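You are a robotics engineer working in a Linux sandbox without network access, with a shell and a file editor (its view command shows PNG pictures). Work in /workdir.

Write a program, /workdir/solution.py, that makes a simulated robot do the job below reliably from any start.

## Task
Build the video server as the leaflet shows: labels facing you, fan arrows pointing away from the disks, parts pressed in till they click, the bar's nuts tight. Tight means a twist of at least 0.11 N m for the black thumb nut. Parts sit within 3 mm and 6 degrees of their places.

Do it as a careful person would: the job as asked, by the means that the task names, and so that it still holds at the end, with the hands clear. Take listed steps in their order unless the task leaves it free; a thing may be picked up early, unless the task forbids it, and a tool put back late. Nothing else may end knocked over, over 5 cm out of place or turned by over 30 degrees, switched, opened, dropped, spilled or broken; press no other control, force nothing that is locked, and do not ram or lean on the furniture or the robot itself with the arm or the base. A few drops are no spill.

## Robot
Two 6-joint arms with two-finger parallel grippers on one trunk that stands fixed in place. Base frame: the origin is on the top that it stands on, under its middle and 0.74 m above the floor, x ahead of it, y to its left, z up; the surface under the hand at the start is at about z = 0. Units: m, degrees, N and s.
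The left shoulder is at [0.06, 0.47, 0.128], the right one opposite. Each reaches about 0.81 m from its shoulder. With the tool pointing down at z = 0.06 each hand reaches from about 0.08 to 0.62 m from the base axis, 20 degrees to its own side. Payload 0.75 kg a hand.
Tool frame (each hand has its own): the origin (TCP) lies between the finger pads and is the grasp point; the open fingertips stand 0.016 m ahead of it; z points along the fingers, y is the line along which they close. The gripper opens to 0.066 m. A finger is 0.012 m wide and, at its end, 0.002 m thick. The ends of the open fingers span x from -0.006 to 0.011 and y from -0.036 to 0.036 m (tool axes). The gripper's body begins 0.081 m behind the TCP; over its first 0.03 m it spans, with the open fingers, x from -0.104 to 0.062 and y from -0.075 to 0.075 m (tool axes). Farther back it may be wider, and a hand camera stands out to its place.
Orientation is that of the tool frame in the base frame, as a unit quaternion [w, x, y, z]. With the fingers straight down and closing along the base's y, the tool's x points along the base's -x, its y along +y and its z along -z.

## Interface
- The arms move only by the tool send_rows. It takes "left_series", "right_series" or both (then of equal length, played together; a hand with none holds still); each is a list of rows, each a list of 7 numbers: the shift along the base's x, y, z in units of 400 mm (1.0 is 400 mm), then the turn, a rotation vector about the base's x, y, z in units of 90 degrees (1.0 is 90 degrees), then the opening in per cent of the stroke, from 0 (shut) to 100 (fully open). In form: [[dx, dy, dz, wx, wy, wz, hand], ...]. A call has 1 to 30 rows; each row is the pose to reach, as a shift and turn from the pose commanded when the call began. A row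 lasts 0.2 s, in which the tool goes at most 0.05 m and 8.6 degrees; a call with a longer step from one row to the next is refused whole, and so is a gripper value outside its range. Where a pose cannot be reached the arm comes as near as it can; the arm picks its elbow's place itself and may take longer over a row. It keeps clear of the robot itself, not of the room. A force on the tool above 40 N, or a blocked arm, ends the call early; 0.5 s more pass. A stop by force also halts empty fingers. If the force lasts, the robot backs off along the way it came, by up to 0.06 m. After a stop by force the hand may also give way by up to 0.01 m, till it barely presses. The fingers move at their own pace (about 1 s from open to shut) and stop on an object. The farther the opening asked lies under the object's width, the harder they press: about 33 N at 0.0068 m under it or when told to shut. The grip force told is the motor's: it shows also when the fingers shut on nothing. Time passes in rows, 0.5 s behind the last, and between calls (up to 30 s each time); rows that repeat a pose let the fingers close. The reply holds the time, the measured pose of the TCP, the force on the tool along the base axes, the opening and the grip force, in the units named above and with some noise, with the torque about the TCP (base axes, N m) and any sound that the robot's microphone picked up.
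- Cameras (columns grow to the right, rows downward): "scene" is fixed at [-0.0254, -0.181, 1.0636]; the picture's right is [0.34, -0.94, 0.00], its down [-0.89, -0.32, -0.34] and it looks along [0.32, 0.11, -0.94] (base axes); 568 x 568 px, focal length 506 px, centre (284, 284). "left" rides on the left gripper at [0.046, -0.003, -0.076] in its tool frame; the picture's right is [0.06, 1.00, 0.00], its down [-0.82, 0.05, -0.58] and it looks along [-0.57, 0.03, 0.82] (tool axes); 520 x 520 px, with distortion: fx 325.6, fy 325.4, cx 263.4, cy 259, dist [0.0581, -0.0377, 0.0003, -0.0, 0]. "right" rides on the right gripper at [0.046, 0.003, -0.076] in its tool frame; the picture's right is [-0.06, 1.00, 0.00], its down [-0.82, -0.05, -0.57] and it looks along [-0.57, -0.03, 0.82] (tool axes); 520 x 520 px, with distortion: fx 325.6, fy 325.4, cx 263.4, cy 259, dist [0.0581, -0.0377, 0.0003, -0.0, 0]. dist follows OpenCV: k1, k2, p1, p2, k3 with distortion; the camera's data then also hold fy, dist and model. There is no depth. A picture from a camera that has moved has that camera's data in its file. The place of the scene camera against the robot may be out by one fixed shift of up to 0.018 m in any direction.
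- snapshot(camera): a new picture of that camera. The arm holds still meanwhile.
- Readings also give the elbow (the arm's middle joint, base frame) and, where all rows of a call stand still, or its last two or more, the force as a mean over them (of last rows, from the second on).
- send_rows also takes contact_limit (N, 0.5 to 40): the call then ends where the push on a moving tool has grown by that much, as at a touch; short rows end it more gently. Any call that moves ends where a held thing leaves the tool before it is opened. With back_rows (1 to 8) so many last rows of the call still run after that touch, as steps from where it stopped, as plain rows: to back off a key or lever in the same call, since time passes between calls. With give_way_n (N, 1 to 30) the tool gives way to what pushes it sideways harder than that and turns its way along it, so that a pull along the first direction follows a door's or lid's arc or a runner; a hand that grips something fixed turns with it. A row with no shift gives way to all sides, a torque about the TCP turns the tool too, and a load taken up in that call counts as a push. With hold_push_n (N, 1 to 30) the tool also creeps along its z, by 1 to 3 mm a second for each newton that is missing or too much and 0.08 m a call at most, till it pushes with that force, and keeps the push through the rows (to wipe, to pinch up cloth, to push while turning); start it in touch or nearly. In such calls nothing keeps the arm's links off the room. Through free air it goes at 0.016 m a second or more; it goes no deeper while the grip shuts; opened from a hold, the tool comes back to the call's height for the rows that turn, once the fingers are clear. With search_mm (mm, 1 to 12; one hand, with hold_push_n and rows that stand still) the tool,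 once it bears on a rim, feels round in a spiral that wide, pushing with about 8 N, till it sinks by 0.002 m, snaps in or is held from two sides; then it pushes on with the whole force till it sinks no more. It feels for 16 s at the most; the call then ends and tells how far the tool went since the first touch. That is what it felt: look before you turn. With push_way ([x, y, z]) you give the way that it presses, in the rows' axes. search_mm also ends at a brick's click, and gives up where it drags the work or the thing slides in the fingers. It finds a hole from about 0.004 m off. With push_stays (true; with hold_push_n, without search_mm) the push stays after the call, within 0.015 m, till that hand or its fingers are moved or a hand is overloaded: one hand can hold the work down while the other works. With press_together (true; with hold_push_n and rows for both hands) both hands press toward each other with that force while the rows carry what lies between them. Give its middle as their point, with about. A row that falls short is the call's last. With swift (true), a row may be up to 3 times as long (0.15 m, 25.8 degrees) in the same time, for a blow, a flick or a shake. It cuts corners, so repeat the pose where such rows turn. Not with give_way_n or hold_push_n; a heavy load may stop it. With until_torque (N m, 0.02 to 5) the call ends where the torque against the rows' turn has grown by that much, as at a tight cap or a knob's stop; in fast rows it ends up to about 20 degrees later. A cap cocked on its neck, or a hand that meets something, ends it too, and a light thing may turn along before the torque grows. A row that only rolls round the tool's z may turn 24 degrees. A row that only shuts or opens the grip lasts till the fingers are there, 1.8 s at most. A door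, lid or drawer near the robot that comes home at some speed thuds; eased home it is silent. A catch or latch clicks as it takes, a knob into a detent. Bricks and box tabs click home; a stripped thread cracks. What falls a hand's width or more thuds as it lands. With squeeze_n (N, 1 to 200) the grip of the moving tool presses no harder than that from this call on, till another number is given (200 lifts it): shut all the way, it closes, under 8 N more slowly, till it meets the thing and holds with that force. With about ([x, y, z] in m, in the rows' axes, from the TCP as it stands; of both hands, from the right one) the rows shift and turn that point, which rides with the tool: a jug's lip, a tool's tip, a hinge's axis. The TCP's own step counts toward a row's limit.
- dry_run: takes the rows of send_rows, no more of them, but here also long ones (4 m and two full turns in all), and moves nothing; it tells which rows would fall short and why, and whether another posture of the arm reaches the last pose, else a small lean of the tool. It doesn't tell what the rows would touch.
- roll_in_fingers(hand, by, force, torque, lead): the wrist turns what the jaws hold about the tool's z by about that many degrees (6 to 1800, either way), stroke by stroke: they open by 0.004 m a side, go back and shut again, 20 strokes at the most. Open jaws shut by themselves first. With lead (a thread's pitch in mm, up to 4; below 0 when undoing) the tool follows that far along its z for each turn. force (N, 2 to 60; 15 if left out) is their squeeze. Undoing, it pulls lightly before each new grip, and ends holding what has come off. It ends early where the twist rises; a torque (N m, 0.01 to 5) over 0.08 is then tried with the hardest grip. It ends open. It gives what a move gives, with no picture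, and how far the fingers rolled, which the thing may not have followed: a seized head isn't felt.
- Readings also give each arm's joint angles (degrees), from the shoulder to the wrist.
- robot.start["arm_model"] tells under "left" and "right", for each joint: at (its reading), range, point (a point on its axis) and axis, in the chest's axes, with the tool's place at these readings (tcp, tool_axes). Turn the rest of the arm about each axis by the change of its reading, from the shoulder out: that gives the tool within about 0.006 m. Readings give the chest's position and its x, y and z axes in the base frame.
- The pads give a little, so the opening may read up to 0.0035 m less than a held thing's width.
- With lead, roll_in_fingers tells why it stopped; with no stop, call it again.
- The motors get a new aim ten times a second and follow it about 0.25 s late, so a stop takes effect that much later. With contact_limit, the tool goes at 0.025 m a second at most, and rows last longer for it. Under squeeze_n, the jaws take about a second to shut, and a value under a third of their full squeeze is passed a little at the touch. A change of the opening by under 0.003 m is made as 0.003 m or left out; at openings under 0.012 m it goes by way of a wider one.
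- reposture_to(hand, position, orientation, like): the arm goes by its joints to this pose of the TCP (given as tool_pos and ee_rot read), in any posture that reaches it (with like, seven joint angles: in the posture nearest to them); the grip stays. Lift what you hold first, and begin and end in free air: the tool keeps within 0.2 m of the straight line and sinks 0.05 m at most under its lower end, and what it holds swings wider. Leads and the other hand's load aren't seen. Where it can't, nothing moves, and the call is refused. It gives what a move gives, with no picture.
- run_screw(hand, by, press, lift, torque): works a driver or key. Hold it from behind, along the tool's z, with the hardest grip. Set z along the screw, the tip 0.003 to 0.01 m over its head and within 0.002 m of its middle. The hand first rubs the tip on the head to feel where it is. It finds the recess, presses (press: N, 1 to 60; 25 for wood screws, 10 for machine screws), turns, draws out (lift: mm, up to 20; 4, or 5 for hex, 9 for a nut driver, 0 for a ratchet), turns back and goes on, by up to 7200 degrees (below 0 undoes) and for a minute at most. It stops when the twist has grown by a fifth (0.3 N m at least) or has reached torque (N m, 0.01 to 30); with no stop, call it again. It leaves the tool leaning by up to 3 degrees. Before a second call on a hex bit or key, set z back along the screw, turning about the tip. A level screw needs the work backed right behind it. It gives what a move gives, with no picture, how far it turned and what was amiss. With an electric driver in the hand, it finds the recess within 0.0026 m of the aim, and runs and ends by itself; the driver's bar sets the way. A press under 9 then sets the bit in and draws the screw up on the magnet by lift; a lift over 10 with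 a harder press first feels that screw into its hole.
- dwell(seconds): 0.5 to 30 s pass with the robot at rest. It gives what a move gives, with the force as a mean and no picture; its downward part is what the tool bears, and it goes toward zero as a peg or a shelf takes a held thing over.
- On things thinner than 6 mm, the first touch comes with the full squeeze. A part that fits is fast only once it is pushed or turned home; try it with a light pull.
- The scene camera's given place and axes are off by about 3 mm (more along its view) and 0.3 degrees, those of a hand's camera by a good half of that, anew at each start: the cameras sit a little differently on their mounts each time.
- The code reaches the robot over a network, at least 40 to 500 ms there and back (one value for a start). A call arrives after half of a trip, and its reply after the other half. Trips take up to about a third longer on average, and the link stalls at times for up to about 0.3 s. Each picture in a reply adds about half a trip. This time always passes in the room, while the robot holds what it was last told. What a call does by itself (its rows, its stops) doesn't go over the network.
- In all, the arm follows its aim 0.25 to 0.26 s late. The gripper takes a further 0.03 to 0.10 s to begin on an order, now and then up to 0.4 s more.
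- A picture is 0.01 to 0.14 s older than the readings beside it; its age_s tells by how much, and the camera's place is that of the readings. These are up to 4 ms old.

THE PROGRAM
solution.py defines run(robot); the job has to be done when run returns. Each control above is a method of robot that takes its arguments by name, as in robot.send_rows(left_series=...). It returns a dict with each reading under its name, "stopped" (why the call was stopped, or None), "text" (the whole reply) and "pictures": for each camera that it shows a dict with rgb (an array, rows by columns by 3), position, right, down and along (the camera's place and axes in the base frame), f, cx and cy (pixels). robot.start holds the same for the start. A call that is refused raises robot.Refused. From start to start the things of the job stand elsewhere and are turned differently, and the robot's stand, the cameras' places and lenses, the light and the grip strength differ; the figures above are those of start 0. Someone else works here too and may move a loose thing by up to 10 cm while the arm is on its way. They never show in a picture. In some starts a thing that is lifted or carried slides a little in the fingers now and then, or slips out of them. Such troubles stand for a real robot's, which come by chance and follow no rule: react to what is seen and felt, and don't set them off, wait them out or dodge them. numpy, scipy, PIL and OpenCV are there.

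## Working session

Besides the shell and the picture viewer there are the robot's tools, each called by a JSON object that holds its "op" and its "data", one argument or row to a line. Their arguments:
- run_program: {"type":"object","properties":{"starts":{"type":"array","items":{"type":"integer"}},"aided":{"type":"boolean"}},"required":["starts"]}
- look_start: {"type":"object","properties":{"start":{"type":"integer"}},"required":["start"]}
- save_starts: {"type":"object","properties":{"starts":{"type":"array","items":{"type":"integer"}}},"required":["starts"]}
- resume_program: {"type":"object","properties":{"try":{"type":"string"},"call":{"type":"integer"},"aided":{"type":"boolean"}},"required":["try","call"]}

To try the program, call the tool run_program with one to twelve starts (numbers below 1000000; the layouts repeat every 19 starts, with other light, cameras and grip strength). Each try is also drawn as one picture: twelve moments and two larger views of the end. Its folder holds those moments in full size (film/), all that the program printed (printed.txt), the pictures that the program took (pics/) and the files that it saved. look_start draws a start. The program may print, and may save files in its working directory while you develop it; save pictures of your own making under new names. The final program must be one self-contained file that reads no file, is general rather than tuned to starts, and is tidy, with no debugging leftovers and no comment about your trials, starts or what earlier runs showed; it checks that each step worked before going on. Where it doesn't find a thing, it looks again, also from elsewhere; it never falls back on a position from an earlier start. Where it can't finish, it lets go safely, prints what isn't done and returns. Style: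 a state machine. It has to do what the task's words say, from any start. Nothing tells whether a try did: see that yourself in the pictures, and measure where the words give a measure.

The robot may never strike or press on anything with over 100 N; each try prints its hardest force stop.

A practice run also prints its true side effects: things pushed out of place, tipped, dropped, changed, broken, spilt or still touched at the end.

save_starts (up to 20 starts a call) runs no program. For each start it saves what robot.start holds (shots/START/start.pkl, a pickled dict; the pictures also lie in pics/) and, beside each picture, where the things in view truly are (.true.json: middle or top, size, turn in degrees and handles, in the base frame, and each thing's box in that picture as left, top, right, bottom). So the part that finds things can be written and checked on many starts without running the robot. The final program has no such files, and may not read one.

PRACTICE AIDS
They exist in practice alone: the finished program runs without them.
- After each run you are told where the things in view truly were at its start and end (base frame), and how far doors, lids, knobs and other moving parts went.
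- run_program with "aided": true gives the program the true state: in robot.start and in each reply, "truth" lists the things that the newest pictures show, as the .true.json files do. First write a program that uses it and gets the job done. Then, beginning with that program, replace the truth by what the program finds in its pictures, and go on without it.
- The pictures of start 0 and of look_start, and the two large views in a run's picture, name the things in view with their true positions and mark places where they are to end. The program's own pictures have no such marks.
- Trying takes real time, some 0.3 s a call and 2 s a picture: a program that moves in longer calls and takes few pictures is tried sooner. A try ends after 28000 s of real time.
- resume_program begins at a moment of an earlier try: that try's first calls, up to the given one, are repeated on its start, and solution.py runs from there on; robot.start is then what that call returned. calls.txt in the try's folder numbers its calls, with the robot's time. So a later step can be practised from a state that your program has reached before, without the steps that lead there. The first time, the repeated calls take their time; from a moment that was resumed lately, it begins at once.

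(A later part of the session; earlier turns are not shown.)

```bash
cd /workdir; cat src/h_kinds.py; cat src/j_planning.py
```

```text
# ----------------------------------------------------------------------------
# The sorts of part: how they rest, are gripped and go in
# ----------------------------------------------------------------------------

SAME = (np.eye(4),)
HALF_TURNS = (np.eye(4), rz(180))
BRICK_TURNS = (np.eye(4), rz(180), rx(180), ry(180))
SQUARE_TURNS = tuple(flip @ ry(angle) for flip in HALF_TURNS for angle in range(0, 360, 90))
ROUND_TURNS = tuple(rz(angle) for angle in range(0, 360, 15))
FACES = (Z, -Z, X, -X, Y, -Y)

Hold = collections.namedtuple("Hold", "axis width point outward span aside depth", defaults=(Z, 30, 3.0, 6.0))
Hold.__doc__ = """Grips that close along an axis, from within span of the outward direction. The point
lies that far aside of the tool's axis and that deep between the fingers."""
Fitting = collections.namedtuple("Fitting", "entry end force lean")
Fitting.__doc__ = """Heights over the seat at which a part meets the rim and comes to rest, the force
that clicks it in, and how far the hand may lean meanwhile."""


def upright(up):
    """The least turn that brings this direction of a part to the top."""
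    return rx(180) if up[2] < -0.999 else turn(unit(np.cross(up, Z)) * deg(np.arccos(min(up[2], 1))))


class Kind:
    """Turns that are alike leave a part as it is; twins differ only by its marks. Ups are
    its sides that can be on top as it rests."""

    def __init__(self, name, shape, colour, holds, fitting, ups=(Z,), alike=SAME, twins=SAME, racks=(),
                 weight=0.3, least_share=0.38):
        self.name, self.shape, self.colour, self.fitting = name, shape, colour, fitting
        self.least_share = least_share
        self.ups, self.alike, self.twins = ups, np.array(alike), np.array(twins)
        self.racks, self.weight = racks, weight
        self.skin = skin([solid for solid in shape.solids if solid not in shape.marks], 5)
        self.size = shape.high - shape.low
        self.tops = np.array([same[:3, :3] @ up for same in alike for up in ups or [Z]])
        grips, widths = [], []
        for hold in holds:
            for axis in (hold.axis, -hold.axis):
                frame = shift(*hold.point)
                frame[:3, :3] = np.c_[np.cross(hold.outward, axis), axis, -hold.outward]
                for angle in np.arange(-hold.span, hold.span + 1, 5 if hold.span < 50 else 7.5):
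                    grips.append(frame @ ry(angle) @ shift(-hold.aside, 0, hold.depth - TIP[2]))
                    widths.append(hold.width)
        self.grips, self.widths = np.array(grips), np.array(widths)

    def outlines(self):
        """Attitudes at rest that differ in outline."""
        kept, same = [], np.array([a @ b for a in self.alike for b in self.twins])
        for attitude in (yaw @ upright(up) for up in self.ups for yaw in ROUND_TURNS):
            if not kept or np.abs(np.array(kept)[:, None] - attitude @ same).max((2, 3)).min() > 0.05:
                kept.append(attitude)
        return kept


def disk_kind(name):
    return Kind(name + " disk", DISKS[name], DISK_COLOURS[name], [Hold(X, 15, (0, 0, 30))], Fitting(32.3, 0, 32, 25),
                (), twins=HALF_TURNS, racks=[shift(*rack, 46.3) for rack in DISK_RACKS], weight=2.0)


HEAT_SINK = Kind("heat sink", SINK, (95, 92, 88), [Hold(X, 40, (0, 0, 6))], Fitting(4.4, 0, 0, 20),
                 alike=HALF_TURNS, weight=0.8, least_share=0.55)
PUSH_PIN = Kind("push pin", PIN, WHITE,
                [Hold(Y, 13, (0, 0, 5.5), span=142.5, aside=3.8, depth=2.6), Hold(Z, 21, (0, 0, 0), X, 15, 3.8, 4)],
                Fitting(9, 0, 18, 55), (X, -Z), ROUND_TURNS,
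                racks=[shift(*stand, STAND_TOP + 1.5) for stand in PIN_STANDS], weight=0, least_share=0.72)
MEMORY_MODULE = Kind("memory module", MEMORY, LEAF, [Hold(X, 4, (0, 0, 5))], Fitting(17.1, 0, 18, 20),
                     (), twins=HALF_TURNS, racks=[shift(*rack, 23) for rack in MEMORY_RACKS], weight=0.1)
POWER_CARD = Kind("camera power card", CARD, PURPLE, [Hold(X, 1.6, (0, 0, 12))], Fitting(17.1, 0, 20, 20),
                  (), twins=HALF_TURNS, racks=[shift(*CARD_RACK, 34)])
POWER_MODULE = Kind("power module", POWER, ORANGE,
                    [Hold(X, 26, 10 * side * Z, side * Z, 90) for side in (1, -1)]
                    + [Hold(Z, 46, 4 * face + 8 * end, unit(face + end), 60) for face in (X, -X) for end in (Y, -Y)],
                    Fitting(10.1, 0, 18, 50), FACES, twins=BRICK_TURNS, weight=1.2, least_share=0.6)
CASE_FAN = Kind("case fan", FAN, BLACK,
                [Hold(Y, 25, 18 * side, side, 45) for side in FACES[:4]]
                + [Hold(np.cross(Y, side), 60, 4 * face + 12 * side, unit(face + side), 52.5)
                   for face in (Y, -Y) for side in FACES[:4]],
                Fitting(15.1, 0, 22, 50), FACES, twins=SQUARE_TURNS, weight=0.5, least_share=0.55)
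CLAMP_BAR = Kind("disk clamp bar", BAR, (170, 170, 160), [Hold(Y, 18, (0, 0, 4), span=20)], Fitting(14.1, 0, 0, 20),
                 alike=BRICK_TURNS, racks=[shift(*BAR_RACK, 20)])
THUMB_NUT = Kind("thumb nut", NUT, BLACK, [Hold(Y, 19.5, (0, 0, 4.5), span=45, aside=0.5)], Fitting(8.4, 4.6, 0, 1),
                 (Z, X), [flip @ yaw for flip in (np.eye(4), rx(180)) for yaw in ROUND_TURNS],
                 weight=0, least_share=0.72)

# The leaflet's steps: each part and its seat in the chassis.
STEPS = [(HEAT_SINK, shift(CPU_X, PCB_Y, 34.7)),
         *((PUSH_PIN, shift(CPU_X, PCB_Y + side * PIN_SPAN, 29.8)) for side in (-1, 1)),
         *((MEMORY_MODULE, shift(x, PCB_Y, PCB + 15)) for x in MEMORY_XS),
         (POWER_CARD, shift(CARD_X, PCB_Y, PCB + 26)),
         (POWER_MODULE, shift(POWER_X, PCB_Y, PCB + 23)),
         *((CASE_FAN, shift(x, FAN_Y, FLOOR + 30)) for x in FAN_XS[::-1]),
         *((disk_kind(name), shift(x, DISK_Y, PCB + 38)) for name, x in zip(DISK_COLOURS, DISK_XS)),
         (CLAMP_BAR, shift(0, DISK_Y, POST_TOP + 3)),
         *((THUMB_NUT, shift(side * STUD_X, DISK_Y, 105.3)) for side in (-1, 1))]


class Part(Body):
    """A part that has been found. Its carrier is the tray if it is in a rack, and the
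    chassis if it is in its seat. The evidence speaks for each of its twin poses."""

    def __init__(self, kind, pose, carrier=None):
        super().__init__(kind.shape, pose)
        self.kind, self.carrier, self.in_hand, self.built = kind, carrier, None, False
        self.share, self.evidence, self.failures = 0.0, np.zeros(len(kind.twins)), 0

    def likely_poses(self):
        return self.pose @ self.kind.twins[self.evidence > self.evidence.max() - 8]


# ----------------------------------------------------------------------------
# What is known to be on the table
# ----------------------------------------------------------------------------

class World:
    """The kit, its surroundings and the parts found so far, in the kit's frame."""

    def __init__(self):
        self.chassis, self.tray, self.table = (Body(shape, np.eye(4)) for shape in (CHASSIS, TRAY, TABLE_TOP))
        self.kit = [self.chassis, self.tray]
        self.leaflet, self.walls = Body(LEAFLET, LEAFLET_PLACE), Body(WALLS, WALLS_PLACE)
        self.stand = Body(STAND, shift(-310, 5, 0))
        self.unsurveyed, self.clutter = [Body(UNSURVEYED, np.eye(4))], None
        self.parts, self.reliefs = [], {}

    def fixtures(self):
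        return [self.chassis, self.tray, self.table, self.leaflet, self.walls, self.stand]

    def bodies(self):
        return self.fixtures() + self.parts

    def loose(self, kind):
        return [part for part in self.parts if part.kind is kind and not part.built]

    def move(self, carrier, pose):
        motion = pose @ inv(carrier.pose)
        for body in [carrier, *(part for part in self.parts if part.carrier is carrier)]:
            body.pose = motion @ body.pose

    def relief(self, *without, cloths=True):
        loose = [body for body in self.parts + self.unsurveyed if body not in without]
        return self.kept_relief(loose, self.kept_relief(self.fixtures(), self.clutter if cloths else None))

    def kept_relief(self, bodies, ground=None):
        key = ground, *((body.shape, body.pose.tobytes()) for body in bodies)
        self.reliefs[key] = self.reliefs.pop(key, None) or Relief(bodies, ground)
        if len(self.reliefs) > 5:
            del self.reliefs[next(iter(self.reliefs))]
        return self.reliefs[key]

    def floor(self, points):
        """The height of the table or the tray under some points."""
        x, y, _ = np.moveaxis(apply(inv(self.tray.pose), points), -1, 0)
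        return BOARD_TOP * ((x > BOARD_X[0]) & (x < BOARD_X[1]) & (y > BOARD_Y[0]) & (y < BOARD_Y[1]))

    def settled(self, kind, pose):
        """The pose in which a part rests near this one: flat, or leaning on the tray's edge."""
        up = kind.tops[(kind.tops @ pose[2, :3]).argmax()]
        flat = placed(upright(pose[:3, :3] @ up) @ pose, pose[:3, 3] * [1, 1, 0])
        points = apply(flat, kind.skin)
        lowest = points[:, 2].min()
        sole = points[points[:, 2] < lowest + 0.1]
        floor = self.floor(sole)
        if np.ptp(floor) == 0 or kind.size.max() < 30:
            return shift(z=np.median(floor) - lowest) @ flat
        slopes = np.stack(np.meshgrid(*[np.linspace(-0.36, 0.36, 37)] * 2), -1).reshape(-1, 2)
        heights = (floor - slopes @ (sole[:, :2] - flat[:2, 3]).T).max(1)
        best = (heights + 0.1 * norm(slopes, axis=1)).argmin()
        tilt = inv(upright(unit(np.r_[-slopes[best], 1])))
        return placed(tilt @ flat, flat[:3, 3] + Z * (heights[best] - lowest / tilt[2, 2]))


# ----------------------------------------------------------------------------
# Planning grips, and resting places between them
# ----------------------------------------------------------------------------

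Transfer = collections.namedtuple("Transfer", "arm grip width start target role openings cost")
WIND = 158.0


def free_spots(world, relief, arms, part):
    """A few places on the table or the tray with room for a part, handy for the arms."""
    grid = np.stack(np.meshgrid(np.arange(-240, 300, 20.0), np.arange(-480, 400, 20.0), [0.0]), -1).reshape(-1, 3)
    grid[:, 2] = world.floor(grid)
    circle = spin(2, np.arange(0, 360, 20.0))[:, :, 0]
    disc = grid[:, None] + np.vstack([circle * (part.kind.size.max() / 2 + 4) * k for k in (0.3, 0.65, 1)])
    flat = (relief.height(disc[..., 0], disc[..., 1], 3) == grid[:, 2:]) & (world.floor(disc) == grid[:, 2:])
    grid = grid[flat.all(1)]
    ring = grid[:, None] + np.vstack([circle * radius for radius in (60, 110)])
    crowding = np.minimum(relief.height(ring[..., 0], ring[..., 1], 4), 100).mean(1)
    spots = []
    for arm in arms:
        reach = norm((grid - apply(arm.calibration.base, arm.chain.shoulder))[:, :2], axis=1)
        chosen = []
        for spot in grid[np.argsort(np.abs(reach - 380) + 3 * crowding + 0.1 * norm(grid - part.pose[:3, 3], axis=1))]:
            if len(chosen) < 4 and all(norm(spot - other) > 70 for other in chosen):
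                chosen.append(spot)
        spots += chosen
    return spots


class Planner:
    """Rates every grip of each arm at each pose of a part: where it is, in its seat and at
    rest on free spots. Clearance is checked only along the best chain of transfers."""

    REGRASP, GOOD_ENOUGH, UNCHECKED = 6.0, 16.0, 1.0
    FITS = ((8.0, ROOMY, 0.0), (8.0, TIGHT, 1.5), (4.5, TIGHT, 5.0), (4.5, BARE, 14.0))

    def __init__(self, world, arms, part, seat):
        self.world, self.arms, self.part, self.kind = world, arms, part, part.kind
        self.relief = world.relief(part)
        self.grips, self.widths = self.kind.grips, self.kind.widths
        self.holder = next((arm for arm in arms if arm.load is part), None)
        if self.holder:
            self.grips = np.concatenate([self.grips, [inv(part.in_hand)]])
            self.widths = np.append(self.widths, self.holder.width + 1)
        self.poses, self.roles = np.zeros((0, 4, 4)), np.zeros(0, str)
        self.costs, self.checked = np.zeros((0, len(arms), len(self.grips)), np.float32), set()
        self.add(part.pose @ self.kind.alike, "start", 70)
        self.add(seat @ self.kind.alike, "seat", self.kind.fitting.lean, seat[:3, 2])

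    def add(self, poses, role, lean, up=Z):
        upward = np.einsum("nj,gjk->ngk", up @ poses[:, :3, :3], self.grips[:, :3, :3])
        tilt, slope = deg(np.arccos(np.clip(-upward[..., 2], -1, 1))), deg(np.arcsin(np.abs(upward[..., 1]).clip(0, 1)))
        n, g = np.nonzero((tilt < lean + 0.5) & (slope < 22))
        tools = poses[n] @ self.grips[g]
        awkward = (1 + (role == "seat")) * (tilt[n, g] / 30) ** 2 + (slope[n, g] / 10) ** 2 + 0.5 * (self.widths[g] > 55)
        costs = np.full((len(poses), *self.costs.shape[1:]), np.inf, np.float32)
        for k, arm in enumerate(self.arms):
            q = arm.joints(np.array([tools, shift(z=self.kind.fitting.entry + 30) @ tools]))
            slack, bend = arm.slack(q).min(0), q[0, :, 2] - Chain.CRANK
            twist = q[0, :, 5] * arm.chain.sign + WIND * (role == "seat" and self.kind is THUMB_NUT)
            strain = np.maximum(55 - bend, 0) ** 2 / 100 + np.maximum(10 - slack, 0) / 4 + np.abs(twist) / 400
            costs[n, k, g] = np.where(slack > 1, strain + awkward + self.UNCHECKED, np.inf)
        self.poses, self.costs = np.concatenate([self.poses, poses]), np.concatenate([self.costs, costs])
        self.roles = np.append(self.roles, [role] * len(poses))

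    def room(self, tools, width):
        """How wide the fingers can open at these poses of the hand, and what the lack of room costs."""
        openings, costs = np.full(len(tools), width + 4.5), np.full(len(tools), np.inf)
        for room, ease, cost in self.FITS:
            ids = np.flatnonzero(costs == np.inf)
            for opening in (min(width + room, STROKE), width):
                ids = ids[self.relief.admits(tools[ids], opening, ease)]
            openings[ids], costs[ids] = width + room, cost
        return openings, costs

    def check(self, node, k):
        """Adds the cost of tight places to the grips at one pose."""
        self.checked.add((node, k))
        costs = self.costs[node, k]
        for width in set(self.widths[np.isfinite(costs)]):
            ids = np.flatnonzero(np.isfinite(costs) & (self.widths == width))
            costs[ids] += self.room(self.poses[node] @ self.grips[ids], width)[1] - self.UNCHECKED

    def chain(self):
        """The cheapest transfers, as (from, arm, grip, to), with their cost. A part whose
        marks have not been made out has to be put down on the way."""
        arrive = np.where(self.roles == "seat", 0, np.inf).astype(np.float32)
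        between = (self.roles == "rack") | (self.roles == "spot")
        for _ in range(3):
            holding = (self.costs + arrive[:, None, None]).min(0)
            arrive = np.where(between, (self.costs + holding).min((1, 2)) + self.REGRASP, arrive)
        onward = np.where(between | (len(self.part.likely_poses()) == 1), arrive, np.inf)
        leave, transfers, total = np.where(self.roles[:, None, None] == "start", self.costs, np.inf), [], np.inf
        if self.holder:
            leave[:] = np.inf
            leave[0, self.arms.index(self.holder), -1] = 0
        while not transfers or between[transfers[-1][3]]:
            costs = leave + (self.costs + onward[:, None, None]).min(0)
            node, k, g = np.unravel_index(costs.argmin(), costs.shape)
            if costs[node, k, g] == np.inf:
                break
            total = total if transfers else costs[node, k, g]
            transfers.append((node, k, g, (self.costs[:, k, g] + onward).argmin()))
            leave[:], onward = np.inf, arrive
            leave[transfers[-1][3]] = self.costs[transfers[-1][3]]
        return transfers, total

    def solve(self):
        for _ in range(400):
            transfers, cost = self.chain()
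            unchecked = {(node, k) for start, k, _, end in transfers for node in (start, end)} - self.checked
            if not unchecked:
                return transfers, cost
            for node, k in unchecked:
                self.check(node, k)
        return [], np.inf

    def rests(self):
        """Poses in which the part can be put down: in an empty rack, or on a free spot."""
        others = [part.pose[:3, 3] for part in self.world.parts if part is not self.part]
        racks = [rack for rack in (self.world.tray.pose @ rack for rack in self.kind.racks)
                 if all(norm(rack[:3, 3] - other) > 20 for other in others)]
        self.add(np.array([rack @ same for rack in racks for same in self.kind.alike]).reshape(-1, 4, 4), "rack", 56)
        attitudes = [yaw @ upright(up) for up in self.kind.ups for yaw in ROUND_TURNS]
        heights = [-apply(attitude, self.kind.shape.corners)[:, 2].min() for attitude in attitudes]
        self.add(np.array([placed(attitude, spot + height * Z)
                           for spot in free_spots(self.world, self.relief, self.arms, self.part)
                           for attitude, height in zip(attitudes, heights)]).reshape(-1, 4, 4), "spot", 56)

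    def first_transfer(self):
        transfers, cost = self.solve()
        if cost > self.GOOD_ENOUGH:
            self.rests()
            transfers, cost = self.solve()
        if transfers:
            start, k, g, end = transfers[0]
            grip, width, poses = self.grips[g], self.widths[g], self.poses[[start, end]]
            return Transfer(self.arms[k], grip, width, *poses, self.roles[end], self.room(poses @ grip, width)[0], cost)
```

```bash
cd /workdir; cat src/i_finding.py
```

```text
# ----------------------------------------------------------------------------
# Finding the parts in pictures
# ----------------------------------------------------------------------------

PITCH, CLOSE_BY = 2.0, 230.0
CELLS = np.stack(np.meshgrid(np.arange(-340, 440, PITCH), np.arange(-660, 520, PITCH), [0.0], indexing="ij"), -1)[:, :, 0]
TONES = np.array([[1 / 3, 1 / 3, 1 / 3], [1.4, -1.4, 0], [0.7, 0.7, -1.4]], np.float32)
Lead = collections.namedtuple("Lead", "promise kind point")


def tone(colours):
    """Brightness and hue of colours, on a scale where light adds."""
    return np.log(np.asarray(colours, np.float32) + 6) @ TONES.T


def blurred(values, weights, size):
    """The weighted mean round each cell, and the weight that went into it."""
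    def box_blur(image):
        return cv2.blur(cv2.blur(image.astype(np.float32), (size, size)), (size, size))
    total = box_blur(weights)
    if values.ndim > weights.ndim:
        weights, total = weights[..., None], total[..., None]
    return box_blur(values * weights) / (total + 1e-3), total


def peaks_of(image, size, least):
    return np.argwhere((image == cv2.dilate(image, np.ones((size, size)))) & (image > least))


class Ground:
    """The bare table and tray as a picture shows them, seen from above and freed from the light."""

    def __init__(self, view, world):
        self.view, eye = view, view.pose[:3, 3]
        reach, rough = np.clip(2.1 * eye[2], 330, 520), CELLS[::6, ::6]
        i, j = np.nonzero(view.inside(view.project(rough)) & (norm(rough - eye, axis=2) < reach))
        self.window = np.s_[6 * i.min(initial=60):6 * i.max(initial=61), 6 * j.min(initial=90):6 * j.max(initial=91)]
        self.points = points = CELLS[self.window].copy()
        points[..., 2] = world.floor(points)
        pixels = view.project(points)
        shown = view.inside(pixels, 3) & (norm(points - eye, axis=2) < reach)
        shown[shown] = view.sees(view.scene(), points[shown], 0.06)
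        self.colours = tone(view.colours(pixels, 1.0))
        self.shown, self.change = np.zeros_like(shown), np.zeros_like(self.colours)
        self.bare = np.where(points[..., 2:] > 0, tone(BOARD), tone(TABLE))
        change = self.colours - self.bare
        for level in (0, BOARD_TOP):
            mask = cv2.erode((shown & (points[..., 2] == level)).astype(np.uint8), np.ones((3, 3))) > 0
            usual = mask & (norm(change[..., 1:], axis=2) < 0.45)
            if usual.sum() < 100:
                continue
            light = typical = np.median(change[usual], axis=0)
            for scatter in (0.3, 0.2):
                weights = mask * np.exp(-0.5 * ((change - light) ** 2).sum(2) / scatter ** 2)
                light = typical + blurred(change - typical, weights, 35)[0]
            self.shown |= mask
            self.change[mask] = (change - light)[mask]

    def patches(self, kind):
        """The patches that have this sort's colour and about its size: how clearly, and where."""
        way = tone(kind.colour) - self.bare
        along = (self.change * way).sum(2) / (way * way).sum(2)
        aside = norm(self.change - np.clip(along, 0, 1.6)[..., None] * way, axis=2)
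        likeness = np.clip(along, 0, 1) * np.exp(-0.5 * (aside / (0.2 + 0.3 * norm(way, axis=2))) ** 2)
        size = int(np.sort(kind.size)[1] / PITCH / 3) * 2 + 1
        (inner, seen), (outer, _) = blurred(likeness, self.shown, size), blurred(likeness, self.shown, 3 * size)
        contrast = (inner - outer) * np.minimum(2 * seen, 1)
        return [(contrast[tuple(spot)], self, likeness, spot) for spot in peaks_of(contrast, 2 * size + 1, 0.13)]

    def outline_guesses(self, kind, likeness, spot):
        """How well the sort's outline covers a patch, and the poses in which it does best."""
        point, reach = self.points[tuple(spot)], int(0.3 * kind.size.max() / PITCH) + 2
        half = int(0.8 * kind.size.max() / PITCH) + 6
        shown, coloured = (cv2.getRectSubPix(np.pad(image.astype(np.float32), 1), (2 * (half + reach) + 1,) * 2,
                                             (spot[1] + 1.0, spot[0] + 1.0))
                           for image in (self.shown, likeness * self.shown))
        guesses = []
        for attitude in kind.outlines:
            corners = apply(attitude, kind.shape.corners)
            pose = placed(attitude, point - Z * corners[:, 2].min())
            corners = self.view.on_level(self.view.project(corners + pose[:3, 3]), point[2])[:, :2] - point[:2]
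            middle = (corners.min(0) + corners.max(0)) / 2
            inside = np.zeros((2 * half + 1,) * 2, np.uint8)
            for solid in np.split(np.rint(8 * ((corners - middle) / PITCH + half)).astype(np.int32), kind.shape.starts[1:]):
                cv2.fillConvexPoly(inside, cv2.convexHull(solid[:, ::-1]), 1, shift=3)
            rim = cv2.dilate(inside, np.ones((7, 7))) - inside
            (filled, area), (spilt, border) = ([cv2.matchTemplate(image, mask.astype(np.float32), cv2.TM_CCORR)
                                                for image in (coloured, shown)] for mask in (inside, rim))
            score = filled / (0.75 * area + 0.25 * inside.sum() + 1) - spilt / (border + 1)
            best = np.unravel_index(score.argmax(), score.shape)
            guesses.append((score[best], shift(*(np.array(best) - reach) * PITCH - middle) @ pose))
        guesses.sort(key=lambda guess: -guess[0])
        poses = []
        for score, pose in guesses:
            rivals = sum(np.allclose(np.abs(pose[2, :3]), np.abs(other[2, :3])) for other in poses)
            if score > guesses[0][0] - (0.25, 0.1, 0.06, -1)[rivals]:
                poses.append(pose)
        return guesses[0][0], self.view, poses

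    def hole_guesses(self):
        """Poses of the heat sink, which has the tray's colour, by the two dark holes in its lugs."""
        ring = np.pad(np.zeros((3, 3), np.uint8), 1, constant_values=1)
        depth = (cv2.erode(self.colours[..., 0], ring) - self.colours[..., 0]) * self.shown
        spots = tuple(peaks_of(depth, 5, 0.25).T)
        pixels = self.view.project(self.points[spots])
        for level in (0, BOARD_TOP):
            holes = self.view.on_level(pixels, level + 7.5)
            for i, j in np.argwhere(np.triu(np.abs(norm(holes[:, None] - holes, axis=2) - 2 * PIN_SPAN) < 3)):
                pose = shift(*(holes[i] + holes[j]) / 2 + 6.5 * Z) @ rz(yaw_of(holes[i] - holes[j]) + 90)
                yield min(depth[spots][[i, j]]), self.view, [pose]


class Strangers:
    """The cells at which a picture shows something of a strange hue, such as a cloth."""

    def __init__(self, ground):
        self.view, self.window, self.shown = ground.view, ground.window, ground.shown
        self.strange = ground.shown & (norm(ground.change[..., 1:], axis=2) > 0.5)


def clutter(all_strangers, parts):
    """A relief of the things that belong neither to the kit nor to its parts."""
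    votes = np.zeros(CELLS.shape[:2])
    for seen in all_strangers:
        seen.strange[seen.strange] = seen.view.sees(parts, CELLS[seen.window][seen.strange])
        votes[seen.window] += seen.shown * np.where(seen.strange, 1, -1)
    mask = cv2.morphologyEx((votes > 0).astype(np.uint8), cv2.MORPH_CLOSE, np.ones((5, 5)))
    mask = cv2.morphologyEx(mask, cv2.MORPH_OPEN, np.ones((11, 11)))
    heights = np.minimum(0.8 * PITCH * cv2.distanceTransform(mask, cv2.DIST_L2, 3), 40) + BOARD_TOP * mask
    heights, relief = np.kron(heights, np.ones((int(PITCH),) * 2)), Relief([])
    i, j = (CELLS[0, 0, :2] - Relief.LOW).astype(int)
    relief.heights[i:i + heights.shape[0], j:j + heights.shape[1]] = heights
    return relief


def best_views(views, part, count=3):
    """The views that show most of a part."""
    points = apply(part.pose, part.kind.skin[::max(1, len(part.kind.skin) // 60)])

    def worth(view):
        pixels = view.project(points)
        if not view.inside(pixels).any():
            return 0
        seen = view.sees([body for body in view.scene() if body is not part], points, 2).mean()
        return seen ** 2 * cv2.contourArea(cv2.convexHull(pixels.astype(np.float32))) ** 0.5

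    rated = sorted(((worth(view), k) for k, view in enumerate(views)), reverse=True)
    return [views[k] for value, k in rated[:count] if value > 0.45 * rated[0][0]]


def hue_agreement(part, views):
    """How well the pictures agree with the colours of the part's top, from 0 to 1."""
    points, misses = apply(part.pose, 0.9 * part.kind.skin), []
    points = points[points[:, 2] > np.interp(0.75, (0, 1), (points[:, 2].min(), points[:, 2].max()))]
    for view in views:
        pixels = view.project(points[::max(1, len(points) // 60)])
        _, hit, expected = view.cast(view.scene([part]), view.slopes(pixels))
        shown = view.inside(pixels) & (hit == 0)
        if shown.any():
            seen, hue = tone(view.colours(pixels[shown], 1.0))[:, 1:], tone(expected[shown])[:, 1:]
            strength = np.clip((seen * hue).sum(1) / ((hue * hue).sum(1) + 1e-6), 0.5, 1.3)
            misses += list(norm(seen - strength[:, None] * hue, axis=1))
    return 1 / (1 + (np.median(misses) / (0.6 + 0.15 * norm(tone(part.kind.colour)[1:]))) ** 4) if misses else 0


def rate(part, fit, views):
    """How surely a fit shows the part. Chance fits come more easily from afar."""
    far = all(norm(view.pose[:3, 3] - part.pose[:3, 3]) > CLOSE_BY for view in views)
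    return fit.share * min(fit.count / 16, 1) * hue_agreement(part, views) * (0.84 if far else 1)


def fit_part(part, views, world, *doubts):
    """Lays a resting part on its edges, trying each doubt: how far it may be off, in mm."""
    start, results = part.pose if part.carrier else world.settled(part.kind, part.pose), []
    for doubt in doubts:
        tilt = 0.5 + (np.abs(start[2, :3]).max() < 0.999) * (1 + doubt / 3)
        prior = spread(doubt, doubt, 0.2 + tilt / 2, tilt, tilt, min(10, deg(1.6 * doubt / part.kind.size.max())))
        part.pose = start
        fit = align(views, [part], start[:3, 3], spread(0.3, 0.4, 0.3, 0.4, 0.4, 0.3) if part.carrier else prior)
        results.append((rate(part, fit, views), part.pose))
    part.share, part.pose = max(results, key=lambda result: result[0])
    return part.share


def read_marks(part, view):
    """Adds what a view shows of the part's marks, and turns the part to its likeliest twin pose."""
    twins = part.kind.twins
    poses = part.pose @ twins
    for k, part.pose in enumerate(poses if len(twins) > 1 else ()):
        edges = Edges(view, view.scene([part]), [part], part.pose[:3, 3], reach=1.5, marks_only=True)
        if edges.count:
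            part.evidence[k] += edges.weight @ (edges.likeness.max(1) - 0.5)
    best = part.evidence.argmax()
    part.pose = poses[best]
    part.evidence = part.evidence[[np.abs(twins - twins[best] @ twin).sum((1, 2)).argmin() for twin in twins]]


def find_leaflet(world, views):
    """Lays the leaflet, which leans behind the kit, on its edges."""
    leaflet, results = world.leaflet, []
    points = apply(LEAFLET_PLACE, LEAFLET.points[LEAFLET.points[:, 2] < 120])
    views = sorted(views, key=lambda view: -view.inside(view.project(points)).sum())[:6]
    for y in range(-40, 41, 20):
        leaflet.pose = shift(y=y) @ LEAFLET_PLACE
        fit = align(views, [leaflet], leaflet.pose[:3, 3], spread(7, 8, 0.1, 0.1, 2, 1.2), finest=1.8)
        results.append((fit.share, leaflet.pose))
    leaflet.pose = max(results, key=lambda result: result[0])[1]


class Finder:
    """Searches pictures for the parts that are missing, and tells where to look next."""

    def __init__(self, world):
        self.world, self.views, self.strangers = world, [], []
        self.leads, self.visited, self.fruitless = [], [], 0
        self.coverage = np.zeros(CELLS.shape[:2], np.float32)

    def missing(self):
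        wanted = collections.Counter(kind for kind, _ in STEPS)
        return wanted - collections.Counter(part.kind for part in self.world.parts)

    def search(self, views):
        self.views = self.views[-20:] + views
        self.fruitless += 1
        for kind in self.missing():
            self.keep(self.in_racks(kind))
        grounds = [Ground(view, self.world) for view in views]
        for ground in grounds:
            distance = norm(ground.points - ground.view.pose[:3, 3], axis=2)
            self.coverage[ground.window] += ground.shown * (250 / distance) ** 3
            self.strangers.append(Strangers(ground))
        for kind, count in sorted(self.missing().items(), key=lambda item: -item[0].size.prod()):
            if kind.ups:
                self.keep(self.on_ground(kind, grounds, count))
        self.world.clutter = clutter(self.strangers, self.world.parts)

    def keep(self, parts):
        for part in sorted(parts, key=lambda part: -part.share):
            if part.kind not in self.missing() or not self.has_room(part):
                continue
            if part.share > part.kind.least_share:
                self.world.parts.append(part)
                self.fruitless = 0
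                for view in self.views:
                    view.scenery.append(part)
            else:
                self.leads.append(Lead(part.share / part.kind.least_share, part.kind, part.pose[:3, 3]))

    def has_room(self, part):
        if part.carrier:
            return all(norm(part.pose[:3, 3] - other.pose[:3, 3]) > 20 for other in self.world.parts)
        points = apply(part.pose, 0.85 * part.kind.skin)
        heights = self.world.relief(cloths=False).height(points[:, 0], points[:, 1])
        return np.mean(heights > BOARD_TOP + 3) < 0.04

    def confirm(self, part):
        views = best_views(self.views, part, 6)
        if views and part.share > 0.5 * part.kind.least_share:
            for view in views:
                read_marks(part, view)
            fit_part(part, views[:3], self.world, 1, 2.5)
        return part

    def in_racks(self, kind):
        for rack in kind.racks:
            part = Part(kind, self.world.tray.pose @ rack, self.world.tray)
            fit_part(part, best_views(self.views, part, 2), self.world, 0)
            yield self.confirm(part)

    def sightings(self, kind, grounds, most):
        if kind is HEAT_SINK:
            return [guess for ground in grounds for guess in ground.hole_guesses()]
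        patches = sorted((patch for ground in grounds for patch in ground.patches(kind)), key=lambda patch: -patch[0])
        points, sightings = [], []
        for _, ground, likeness, spot in patches:
            point = ground.points[tuple(spot)]
            if (len(points) < most and ground.view.sees(self.world.parts, point[None])[0]
                    and sum(norm(point - other) < 0.7 * kind.size.max() for other in points) < 2):
                points.append(point)
                sightings.append(ground.outline_guesses(kind, likeness, spot))
        return sightings

    def on_ground(self, kind, grounds, count):
        most, sure, parts = 4 + int(len(grounds) * count / 3), [], []
        doubt = 1 if kind is HEAT_SINK else 2 + kind.size.max() / 25
        for score, view, poses in sorted(self.sightings(kind, grounds, most + 6), key=lambda sighting: -sighting[0]):
            if len(parts) < most and score > 0.2 and view.sees(sure, poses[0][None, :3, 3], 0)[0]:
                guesses = [Part(kind, pose) for pose in poses]
                shown = best_views(self.views, guesses[0], 2) or [view]
                best = max(guesses, key=lambda guess: fit_part(guess, shown, self.world, doubt))
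                parts.append(self.confirm(best))
                sure += [best] * int(best.share > kind.least_share + 0.03)
                if len(sure) == count:
                    break
        return parts

    def revisit(self, view, wanted):
        """Fits a part and its neighbours to a close view. Those that are gone are forgotten."""
        for part in [part for part in self.world.parts if not part.built]:
            points = apply(part.pose, part.kind.skin[::max(1, len(part.kind.skin) // 60)])
            shown = view.sees([body for body in view.scene() if body is not part], points, 2).mean()
            if part is wanted or (shown > 0.8 and not part.carrier
                                  and norm(part.pose[:3, 3] - wanted.pose[:3, 3]) < 110):
                before = part.pose
                if fit_part(part, [view], self.world, 1, 2 + part.kind.size.max() / 25) > 0.8 * part.kind.least_share:
                    read_marks(part, view)
                else:
                    part.pose = before
                    self.forget(part)
                    view.scenery.remove(part)

    def forget(self, part):
        """Gives up on where a part was, and on all pictures that may show it there."""
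        self.world.parts.remove(part)
        self.views, self.visited, self.fruitless = [], [], 0
        self.leads = [Lead(2, part.kind, part.pose[:3, 3] * [1, 1, 0])]
        self.coverage += 1
        self.coverage[norm(CELLS - self.leads[0].point, axis=2) < 140] = 0

    def next_place(self, arms):
        """The best lead that has not been followed up, in turns with what has been seen least."""
        leads = [lead for lead in self.leads if lead.kind in self.missing() and lead.promise > 0.55
                 and all(norm(lead.point - point) > 25 for point in self.visited)]
        if leads and len(self.visited) % 3 < 2:
            point = max(leads, key=lambda lead: lead.promise).point
        else:
            reach = np.min([norm((CELLS - apply(arm.calibration.base, arm.chain.shoulder))[..., :2], axis=2)
                            for arm in arms], 0)
            ahead = apply(inv(self.world.stand.pose), CELLS)
            free = self.world.relief().height(CELLS[..., 0], CELLS[..., 1]) <= BOARD_TOP
            unseen = np.exp(-self.coverage) * free * (reach < 640) * (ahead[..., 0] > 20) * (np.abs(ahead[..., 1]) < 540)
            point = CELLS.reshape(-1, 3)[cv2.GaussianBlur(unseen.astype(np.float32), (0, 0), 14).argmax()]
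            self.coverage[norm(CELLS - point, axis=2) < 50] += 1
        self.visited.append(point)
        return point
```

```bash
cd /workdir; cat src/k_job.py
```

```text
# ----------------------------------------------------------------------------
# The job, as a state machine
# ----------------------------------------------------------------------------

SURVEY = {"right": ((130, -120), (130, 30), (-200, -30), (-200, -250), (-60, -290), (-50, -420), (120, -420),
                    (260, -330), (90, -260)),
          "left": ((130, 120), (260, 280), (130, 330), (20, 290), (-110, 330), (-200, 200))}


class Job:
    """Each state is a method that returns the next state. Trouble leads to recover."""

    PATIENCE = 12

    def __init__(self, robot):
        self.robot, self.world = robot, World()
        self.arms = [Arm(robot, side, self.world) for side in SURVEY]
        self.finder, self.steps = Finder(self.world), list(STEPS)
        self.arm, self.part, self.transfer, self.place = self.arms[0], None, None, None
        self.unsurveyed, self.survey_views = list(self.arms), []
        self.setbacks, self.plans, self.looks = 0, 0, []

    def run(self):
        state = self.survey
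        while state:
            try:
                state = state()
            except (Trouble, self.robot.Refused) as trouble:
                print(f"Trouble in {state.__name__}: {trouble}")
                self.setbacks += 1
                state = self.recover if self.setbacks <= self.PATIENCE else self.give_up

    # Helpers

    def use(self, arm):
        """Makes an arm the working one, with the other out of its way."""
        if arm is not self.arm or not self.survey_views:
            self.arm = self.arms[arm is self.arms[0]]
            self.arm.park()
        self.arm = arm
        return arm

    def nearest_arms(self, point):
        return sorted(self.arms, key=lambda arm: norm(apply(arm.calibration.base, arm.chain.shoulder) - point)
                      - 70 * (arm is self.arm))

    def look_at(self, point, distance, arms=None, **wishes):
        """A picture of a point, by the nearest arm that can take it."""
        for arm in arms or self.nearest_arms(point):
            arm.opening = arm.opening if arm.load else STROKE
            for farther in (0, 40, 90):
                posture = arm.vantage(np.array(point, float), distance + farther, **wishes)
                if posture is not None:
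                    self.use(arm).travel(posture)
                    return arm.look()

    def seat(self):
        """The seat of the step at hand. A nut is put on aslant where the arm is at full stretch."""
        kind, seat = self.steps[0]
        seat = self.world.chassis.pose @ seat
        if kind is THUMB_NUT:
            arm = self.nearest_arms(seat[:3, 3])[0]
            way = (seat[:3, 3] - apply(arm.calibration.base, arm.chain.shoulder)) * [1, 1, 0]
            seat = placed(turn(np.interp(norm(way), (520, 560), (0, 10)) * np.cross(unit(way), Z)) @ seat, seat[:3, 3])
        return seat

    def tool_at(self, height):
        """The hand's pose with its load this high over the target."""
        return shift(z=height) @ self.target() @ inv(self.part.in_hand)

    def target(self):
        return self.holder().pose @ self.place if self.holder() else self.place

    def holder(self):
        return {"seat": self.world.chassis, "rack": self.world.tray}.get(self.transfer.role)

    def height(self):
        """How high the load is over the target."""
        return (self.arm.pose @ self.part.in_hand)[2, 3] - self.target()[2, 3]

    def lose_load(self):
        self.part.pose = self.arm.pose @ self.part.in_hand
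        self.arm.let_go()
        self.finder.forget(self.part)

    def look_at_load(self):
        """Checks the load and its target. Returns whether the plan still holds."""
        before = self.part.in_hand
        if not self.arm.find_load(self.arm.look(self.holder())):
            self.lose_load()
            raise Trouble(f"the {self.part.kind.name} is not in the hand")
        gap, angle = gap_between(before, self.part.in_hand)
        return gap < 4 and angle < 6 and (self.transfer.role != "seat" or len(self.part.likely_poses()) == 1)

    # States that find things

    def survey(self):
        """Each arm finds the kit and looks over its side of the table."""
        while self.unsurveyed:
            arm = self.use(self.unsurveyed[0])
            views = [arm.find_kit(), *(self.look_at((x, y, 10), 290, [arm]) for x, y in SURVEY[arm.side])]
            views = [view for view in views if view]
            arm.find_fingers(views)
            for view in views:
                view.riders = arm.riders()
                arm.register(view)
            self.survey_views += views
            self.unsurveyed.pop(0)
        find_leaflet(self.world, self.survey_views)
        self.world.unsurveyed = []
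        self.finder.search(self.survey_views)
        return self.choose

    def choose(self):
        """Takes up the next step, once everything has been found."""
        if not self.steps:
            return self.finish
        kind, seat = self.steps[0][0], self.seat()
        parts = self.world.loose(kind)
        if self.finder.missing() and self.finder.fruitless < (8 if parts else 30):
            return self.search
        if not parts:
            print(f"The {kind.name} was not found.")
            return self.give_up
        if self.part not in parts:
            self.part = min(parts, key=lambda part: (part.failures, norm(part.pose[:3, 3] - seat[:3, 3])))
            self.plans, self.looks = 0, []
        doubtful = len(self.part.likely_poses()) > 1 or (self.part.failures and not self.looks)
        return self.examine if doubtful and len(self.looks) < 3 else self.plan

    def search(self):
        view = self.look_at(self.finder.next_place(self.arms) + 10 * Z, 190)
        self.finder.search([view] if view else [])
        return self.choose

    def examine(self):
        """Looks at the part from close by, from a side on which its marks may be."""
        part = self.part
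        faces = np.array([pose[:3, :3] @ mark.outward() for pose in part.likely_poses()
                          for mark in part.shape.marks[:1]]).reshape(-1, 3)
        earlier = np.reshape(self.looks, (-1, 3))
        view = self.look_at(part.pose[:3, 3] + 8 * Z, 170, slants=(15, 30, 45, 60), dislike=lambda ways: (
            200 * (ways @ earlier.T > 0.9).sum(1) - 350 * np.clip(-ways @ faces.T - 0.3, 0, 0.4).sum(1)))
        if not view:
            raise Trouble(f"there is no place from which to see the {part.kind.name}")
        self.looks.append(unit(part.pose[:3, 3] - view.pose[:3, 3]))
        self.finder.revisit(view, part)
        return self.choose

    def plan(self):
        self.plans += 1
        if self.plans > 12:
            raise Trouble(f"the {self.part.kind.name} keeps needing a new plan")
        self.transfer = Planner(self.world, self.arms, self.part, self.seat()).first_transfer()
        if not self.transfer:
            raise Trouble(f"no grip takes the {self.part.kind.name} to its seat")
        self.place = inv(self.holder().pose) @ self.transfer.target if self.holder() else self.transfer.target
        self.part.pose = self.transfer.start
        if self.arm.load:
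            self.part.in_hand = inv(self.transfer.grip)
        return self.carry if self.arm.load else self.approach

    # States that move a part

    def approach(self):
        """Comes over the part and fits it again, as it may have been moved."""
        part, arm = self.part, self.use(self.transfer.arm)
        arm.opening, before, doubts = STROKE, part.pose, len(part.likely_poses())
        hover = arm.over(part.pose @ self.transfer.grip, 50)
        if arm.would_see(hover, part.pose[:3, 3]):
            arm.travel(hover)
            view = arm.look(part.carrier)
        else:
            view = self.look_at(part.pose[:3, 3], 150, [arm], near=hover)
        if view:
            self.finder.revisit(view, part)
        gap, angle = gap_between(before, part.pose)
        if part not in self.world.parts or gap > 3 or angle > 6 or len(part.likely_poses()) != doubts:
            return self.choose
        if np.abs(arm.q - hover).max() > 3:
            arm.travel(hover)
        return self.grasp

    def grasp(self):
        part, arm, width = self.part, self.arm, self.transfer.width
        tool = part.pose @ self.transfer.grip
        arm.grip(self.transfer.openings[0])
        arm.settle_at(tool, 1.1)
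        if gap_between(tool, arm.pose)[0] > 3:
            raise Trouble(f"the fingers did not get round the {part.kind.name}")
        arm.grip(0)
        if not width - 4.5 < arm.width < width + 1.5:
            arm.grip(self.transfer.openings[0])
            raise Trouble(f"the fingers shut to {arm.width:.0f} mm on the {part.kind.name}")
        arm.take(part, self.transfer.grip)
        return self.carry

    def carry(self):
        """Takes the part to just over its target, and sees how it lies in the hand."""
        arm = self.arm
        goal = self.tool_at(12 + (self.part.kind.fitting.entry if self.holder() else 0))
        over = arm.over(goal, 0)
        arm.travel(over, [arm.way_up(20)], [(arm.line(arm.pose_at(over), goal), 90)])
        if not self.look_at_load():
            return self.plan
        return self.insert if self.holder() else self.set_down

    def set_down(self):
        self.arm.settle_at(self.tool_at(2), 2.0)
        self.arm.slide(self.tool_at(-1), 25, free=False)
        return self.release

    def insert(self):
        """Lowers the part past the rim of its place, and feels for the way in if it bears on it."""
        arm, (entry, end, force, _) = self.arm, self.part.kind.fitting
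        arm.clicked = False
        arm.settle_at(self.tool_at(entry + 3))
        arm.slide(self.tool_at(max(entry - 7, end - 1.5)), 25, free=False)
        if self.height() > entry - 2.5:
            arm.push(8, search_mm=4)
            if self.height() > entry - 2.5:
                raise Trouble(f"the {self.part.kind.name} does not go in")
            self.part.in_hand = inv(arm.pose) @ shift(z=self.height()) @ self.target()
        if self.part.kind is THUMB_NUT:
            return self.screw
        if not arm.clicked:
            arm.slide(self.tool_at(0.5), 40, free=False)
        return self.press if force and self.transfer.role == "seat" else self.release

    def press(self):
        """Presses harder and harder, until the part clicks."""
        arm, force = self.arm, self.part.kind.fitting.force
        efforts = (lambda: arm.press(self.tool_at(self.height()), min(force, 26)),
                   lambda: arm.push(min(force + 6, 30), 1.0),
                   lambda: arm.push(min(force + 10, 30), search_mm=3))
        for effort in efforts:
            if not arm.clicked:
                effort()
        if not arm.clicked:
            raise Trouble(f"the {self.part.kind.name} does not click")
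        return self.release

    def screw(self):
        """Runs the nut down stroke by stroke, until three strokes in a row meet the torque."""
        arm, part, sign = self.arm, self.part, self.arm.chain.sign
        attitude, firm = self.tool_at(0), 0
        wound = arm.joints(attitude)[5] * sign
        for _ in range(16):
            before = arm.q[5] * sign
            met = arm.roll(WIND - before, 0.2 if firm else 0.16, 8 if firm else 23.9)
            firm = firm + 1 if met and (not firm or arm.q[5] * sign - before < 30) else int(met)
            if arm.load:
                arm.let_go()
                part.pose, part.carrier = self.world.chassis.pose @ self.steps[0][1], self.world.chassis
            if firm == 3:
                return self.release
            arm.grip(29)
            start = -30 if firm else -WIND
            arm.roll(start - arm.q[5] * sign, 5)
            arm.look(self.world.chassis)
            stud = part.pose[:3, 3] + 5.2 * Z
            grip = placed(attitude @ rz(start - wound), stud) @ shift(-2.5 if firm else -0.5, 0, -10)
            miss = step_between(grip, arm.pose)
            if norm(miss[:2]) > 1.3 or abs(miss[2]) > 2:
                arm.slide(shift(z=5) @ grip, free=False, settle=0)
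                arm.slide(grip, 30, free=False)
            arm.grip(0)
            if not 16 < arm.width < 21:
                arm.grip(29)
                raise Trouble("the nut is not on its stud")
        arm.grip(29)
        raise Trouble("the nut does not get tight")

    def release(self):
        arm, part = self.arm, self.part
        arm.relax()
        arm.grip(self.transfer.openings[1])
        if arm.load:
            arm.let_go()
            part.pose, part.carrier, self.looks = self.target(), self.holder(), []
        arm.rise(40)
        return self.check if self.transfer.role == "seat" else self.choose

    def check(self):
        """A part counts as built in if it has clicked, or else if it is seen in its seat."""
        part, (kind, seat) = self.part, self.steps[0]
        if not kind.fitting.force:
            self.arm.grip(STROKE)
            view, seat = self.arm.look(self.world.chassis), part.pose
            fit = align([view], [part], seat[:3, 3], spread(0.6, 0.6, 2, 2, 2, 1))
            gap, angle = gap_between(seat, part.pose)
            if fit.share < 0.35 or gap > 2.8 or angle > 5:
                raise Trouble(f"the {kind.name} is not in its seat")
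        part.built = True
        self.steps.pop(0)
        print(f"The {kind.name} is in.")
        return self.choose

    # States that end things

    def recover(self):
        """Gets the hand into free air, and finds out whether it still holds its load."""
        arm = self.arm
        arm.relax()
        if arm.load and arm.width < self.transfer.width - 4.5:
            self.lose_load()
        arm.rise(15)
        if self.unsurveyed:
            return self.survey
        if arm.load:
            self.look_at_load()
            return self.plan
        if self.part:
            self.part.failures += 1
        self.part = None
        return self.choose

    def give_up(self):
        """Puts down what is held, and says what is left."""
        for kind, _ in self.steps:
            print(f"Not done: the {kind.name}.")
        with contextlib.suppress(Trouble, self.robot.Refused):
            if self.arm.load:
                self.arm.relax()
                self.arm.push(3)
                self.arm.grip(self.transfer.openings[1])
                self.arm.let_go()
            self.arm.rise(40)
            self.finish()

    def finish(self):
        self.arm.park()


def run(robot):
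    Job(robot).run()
```

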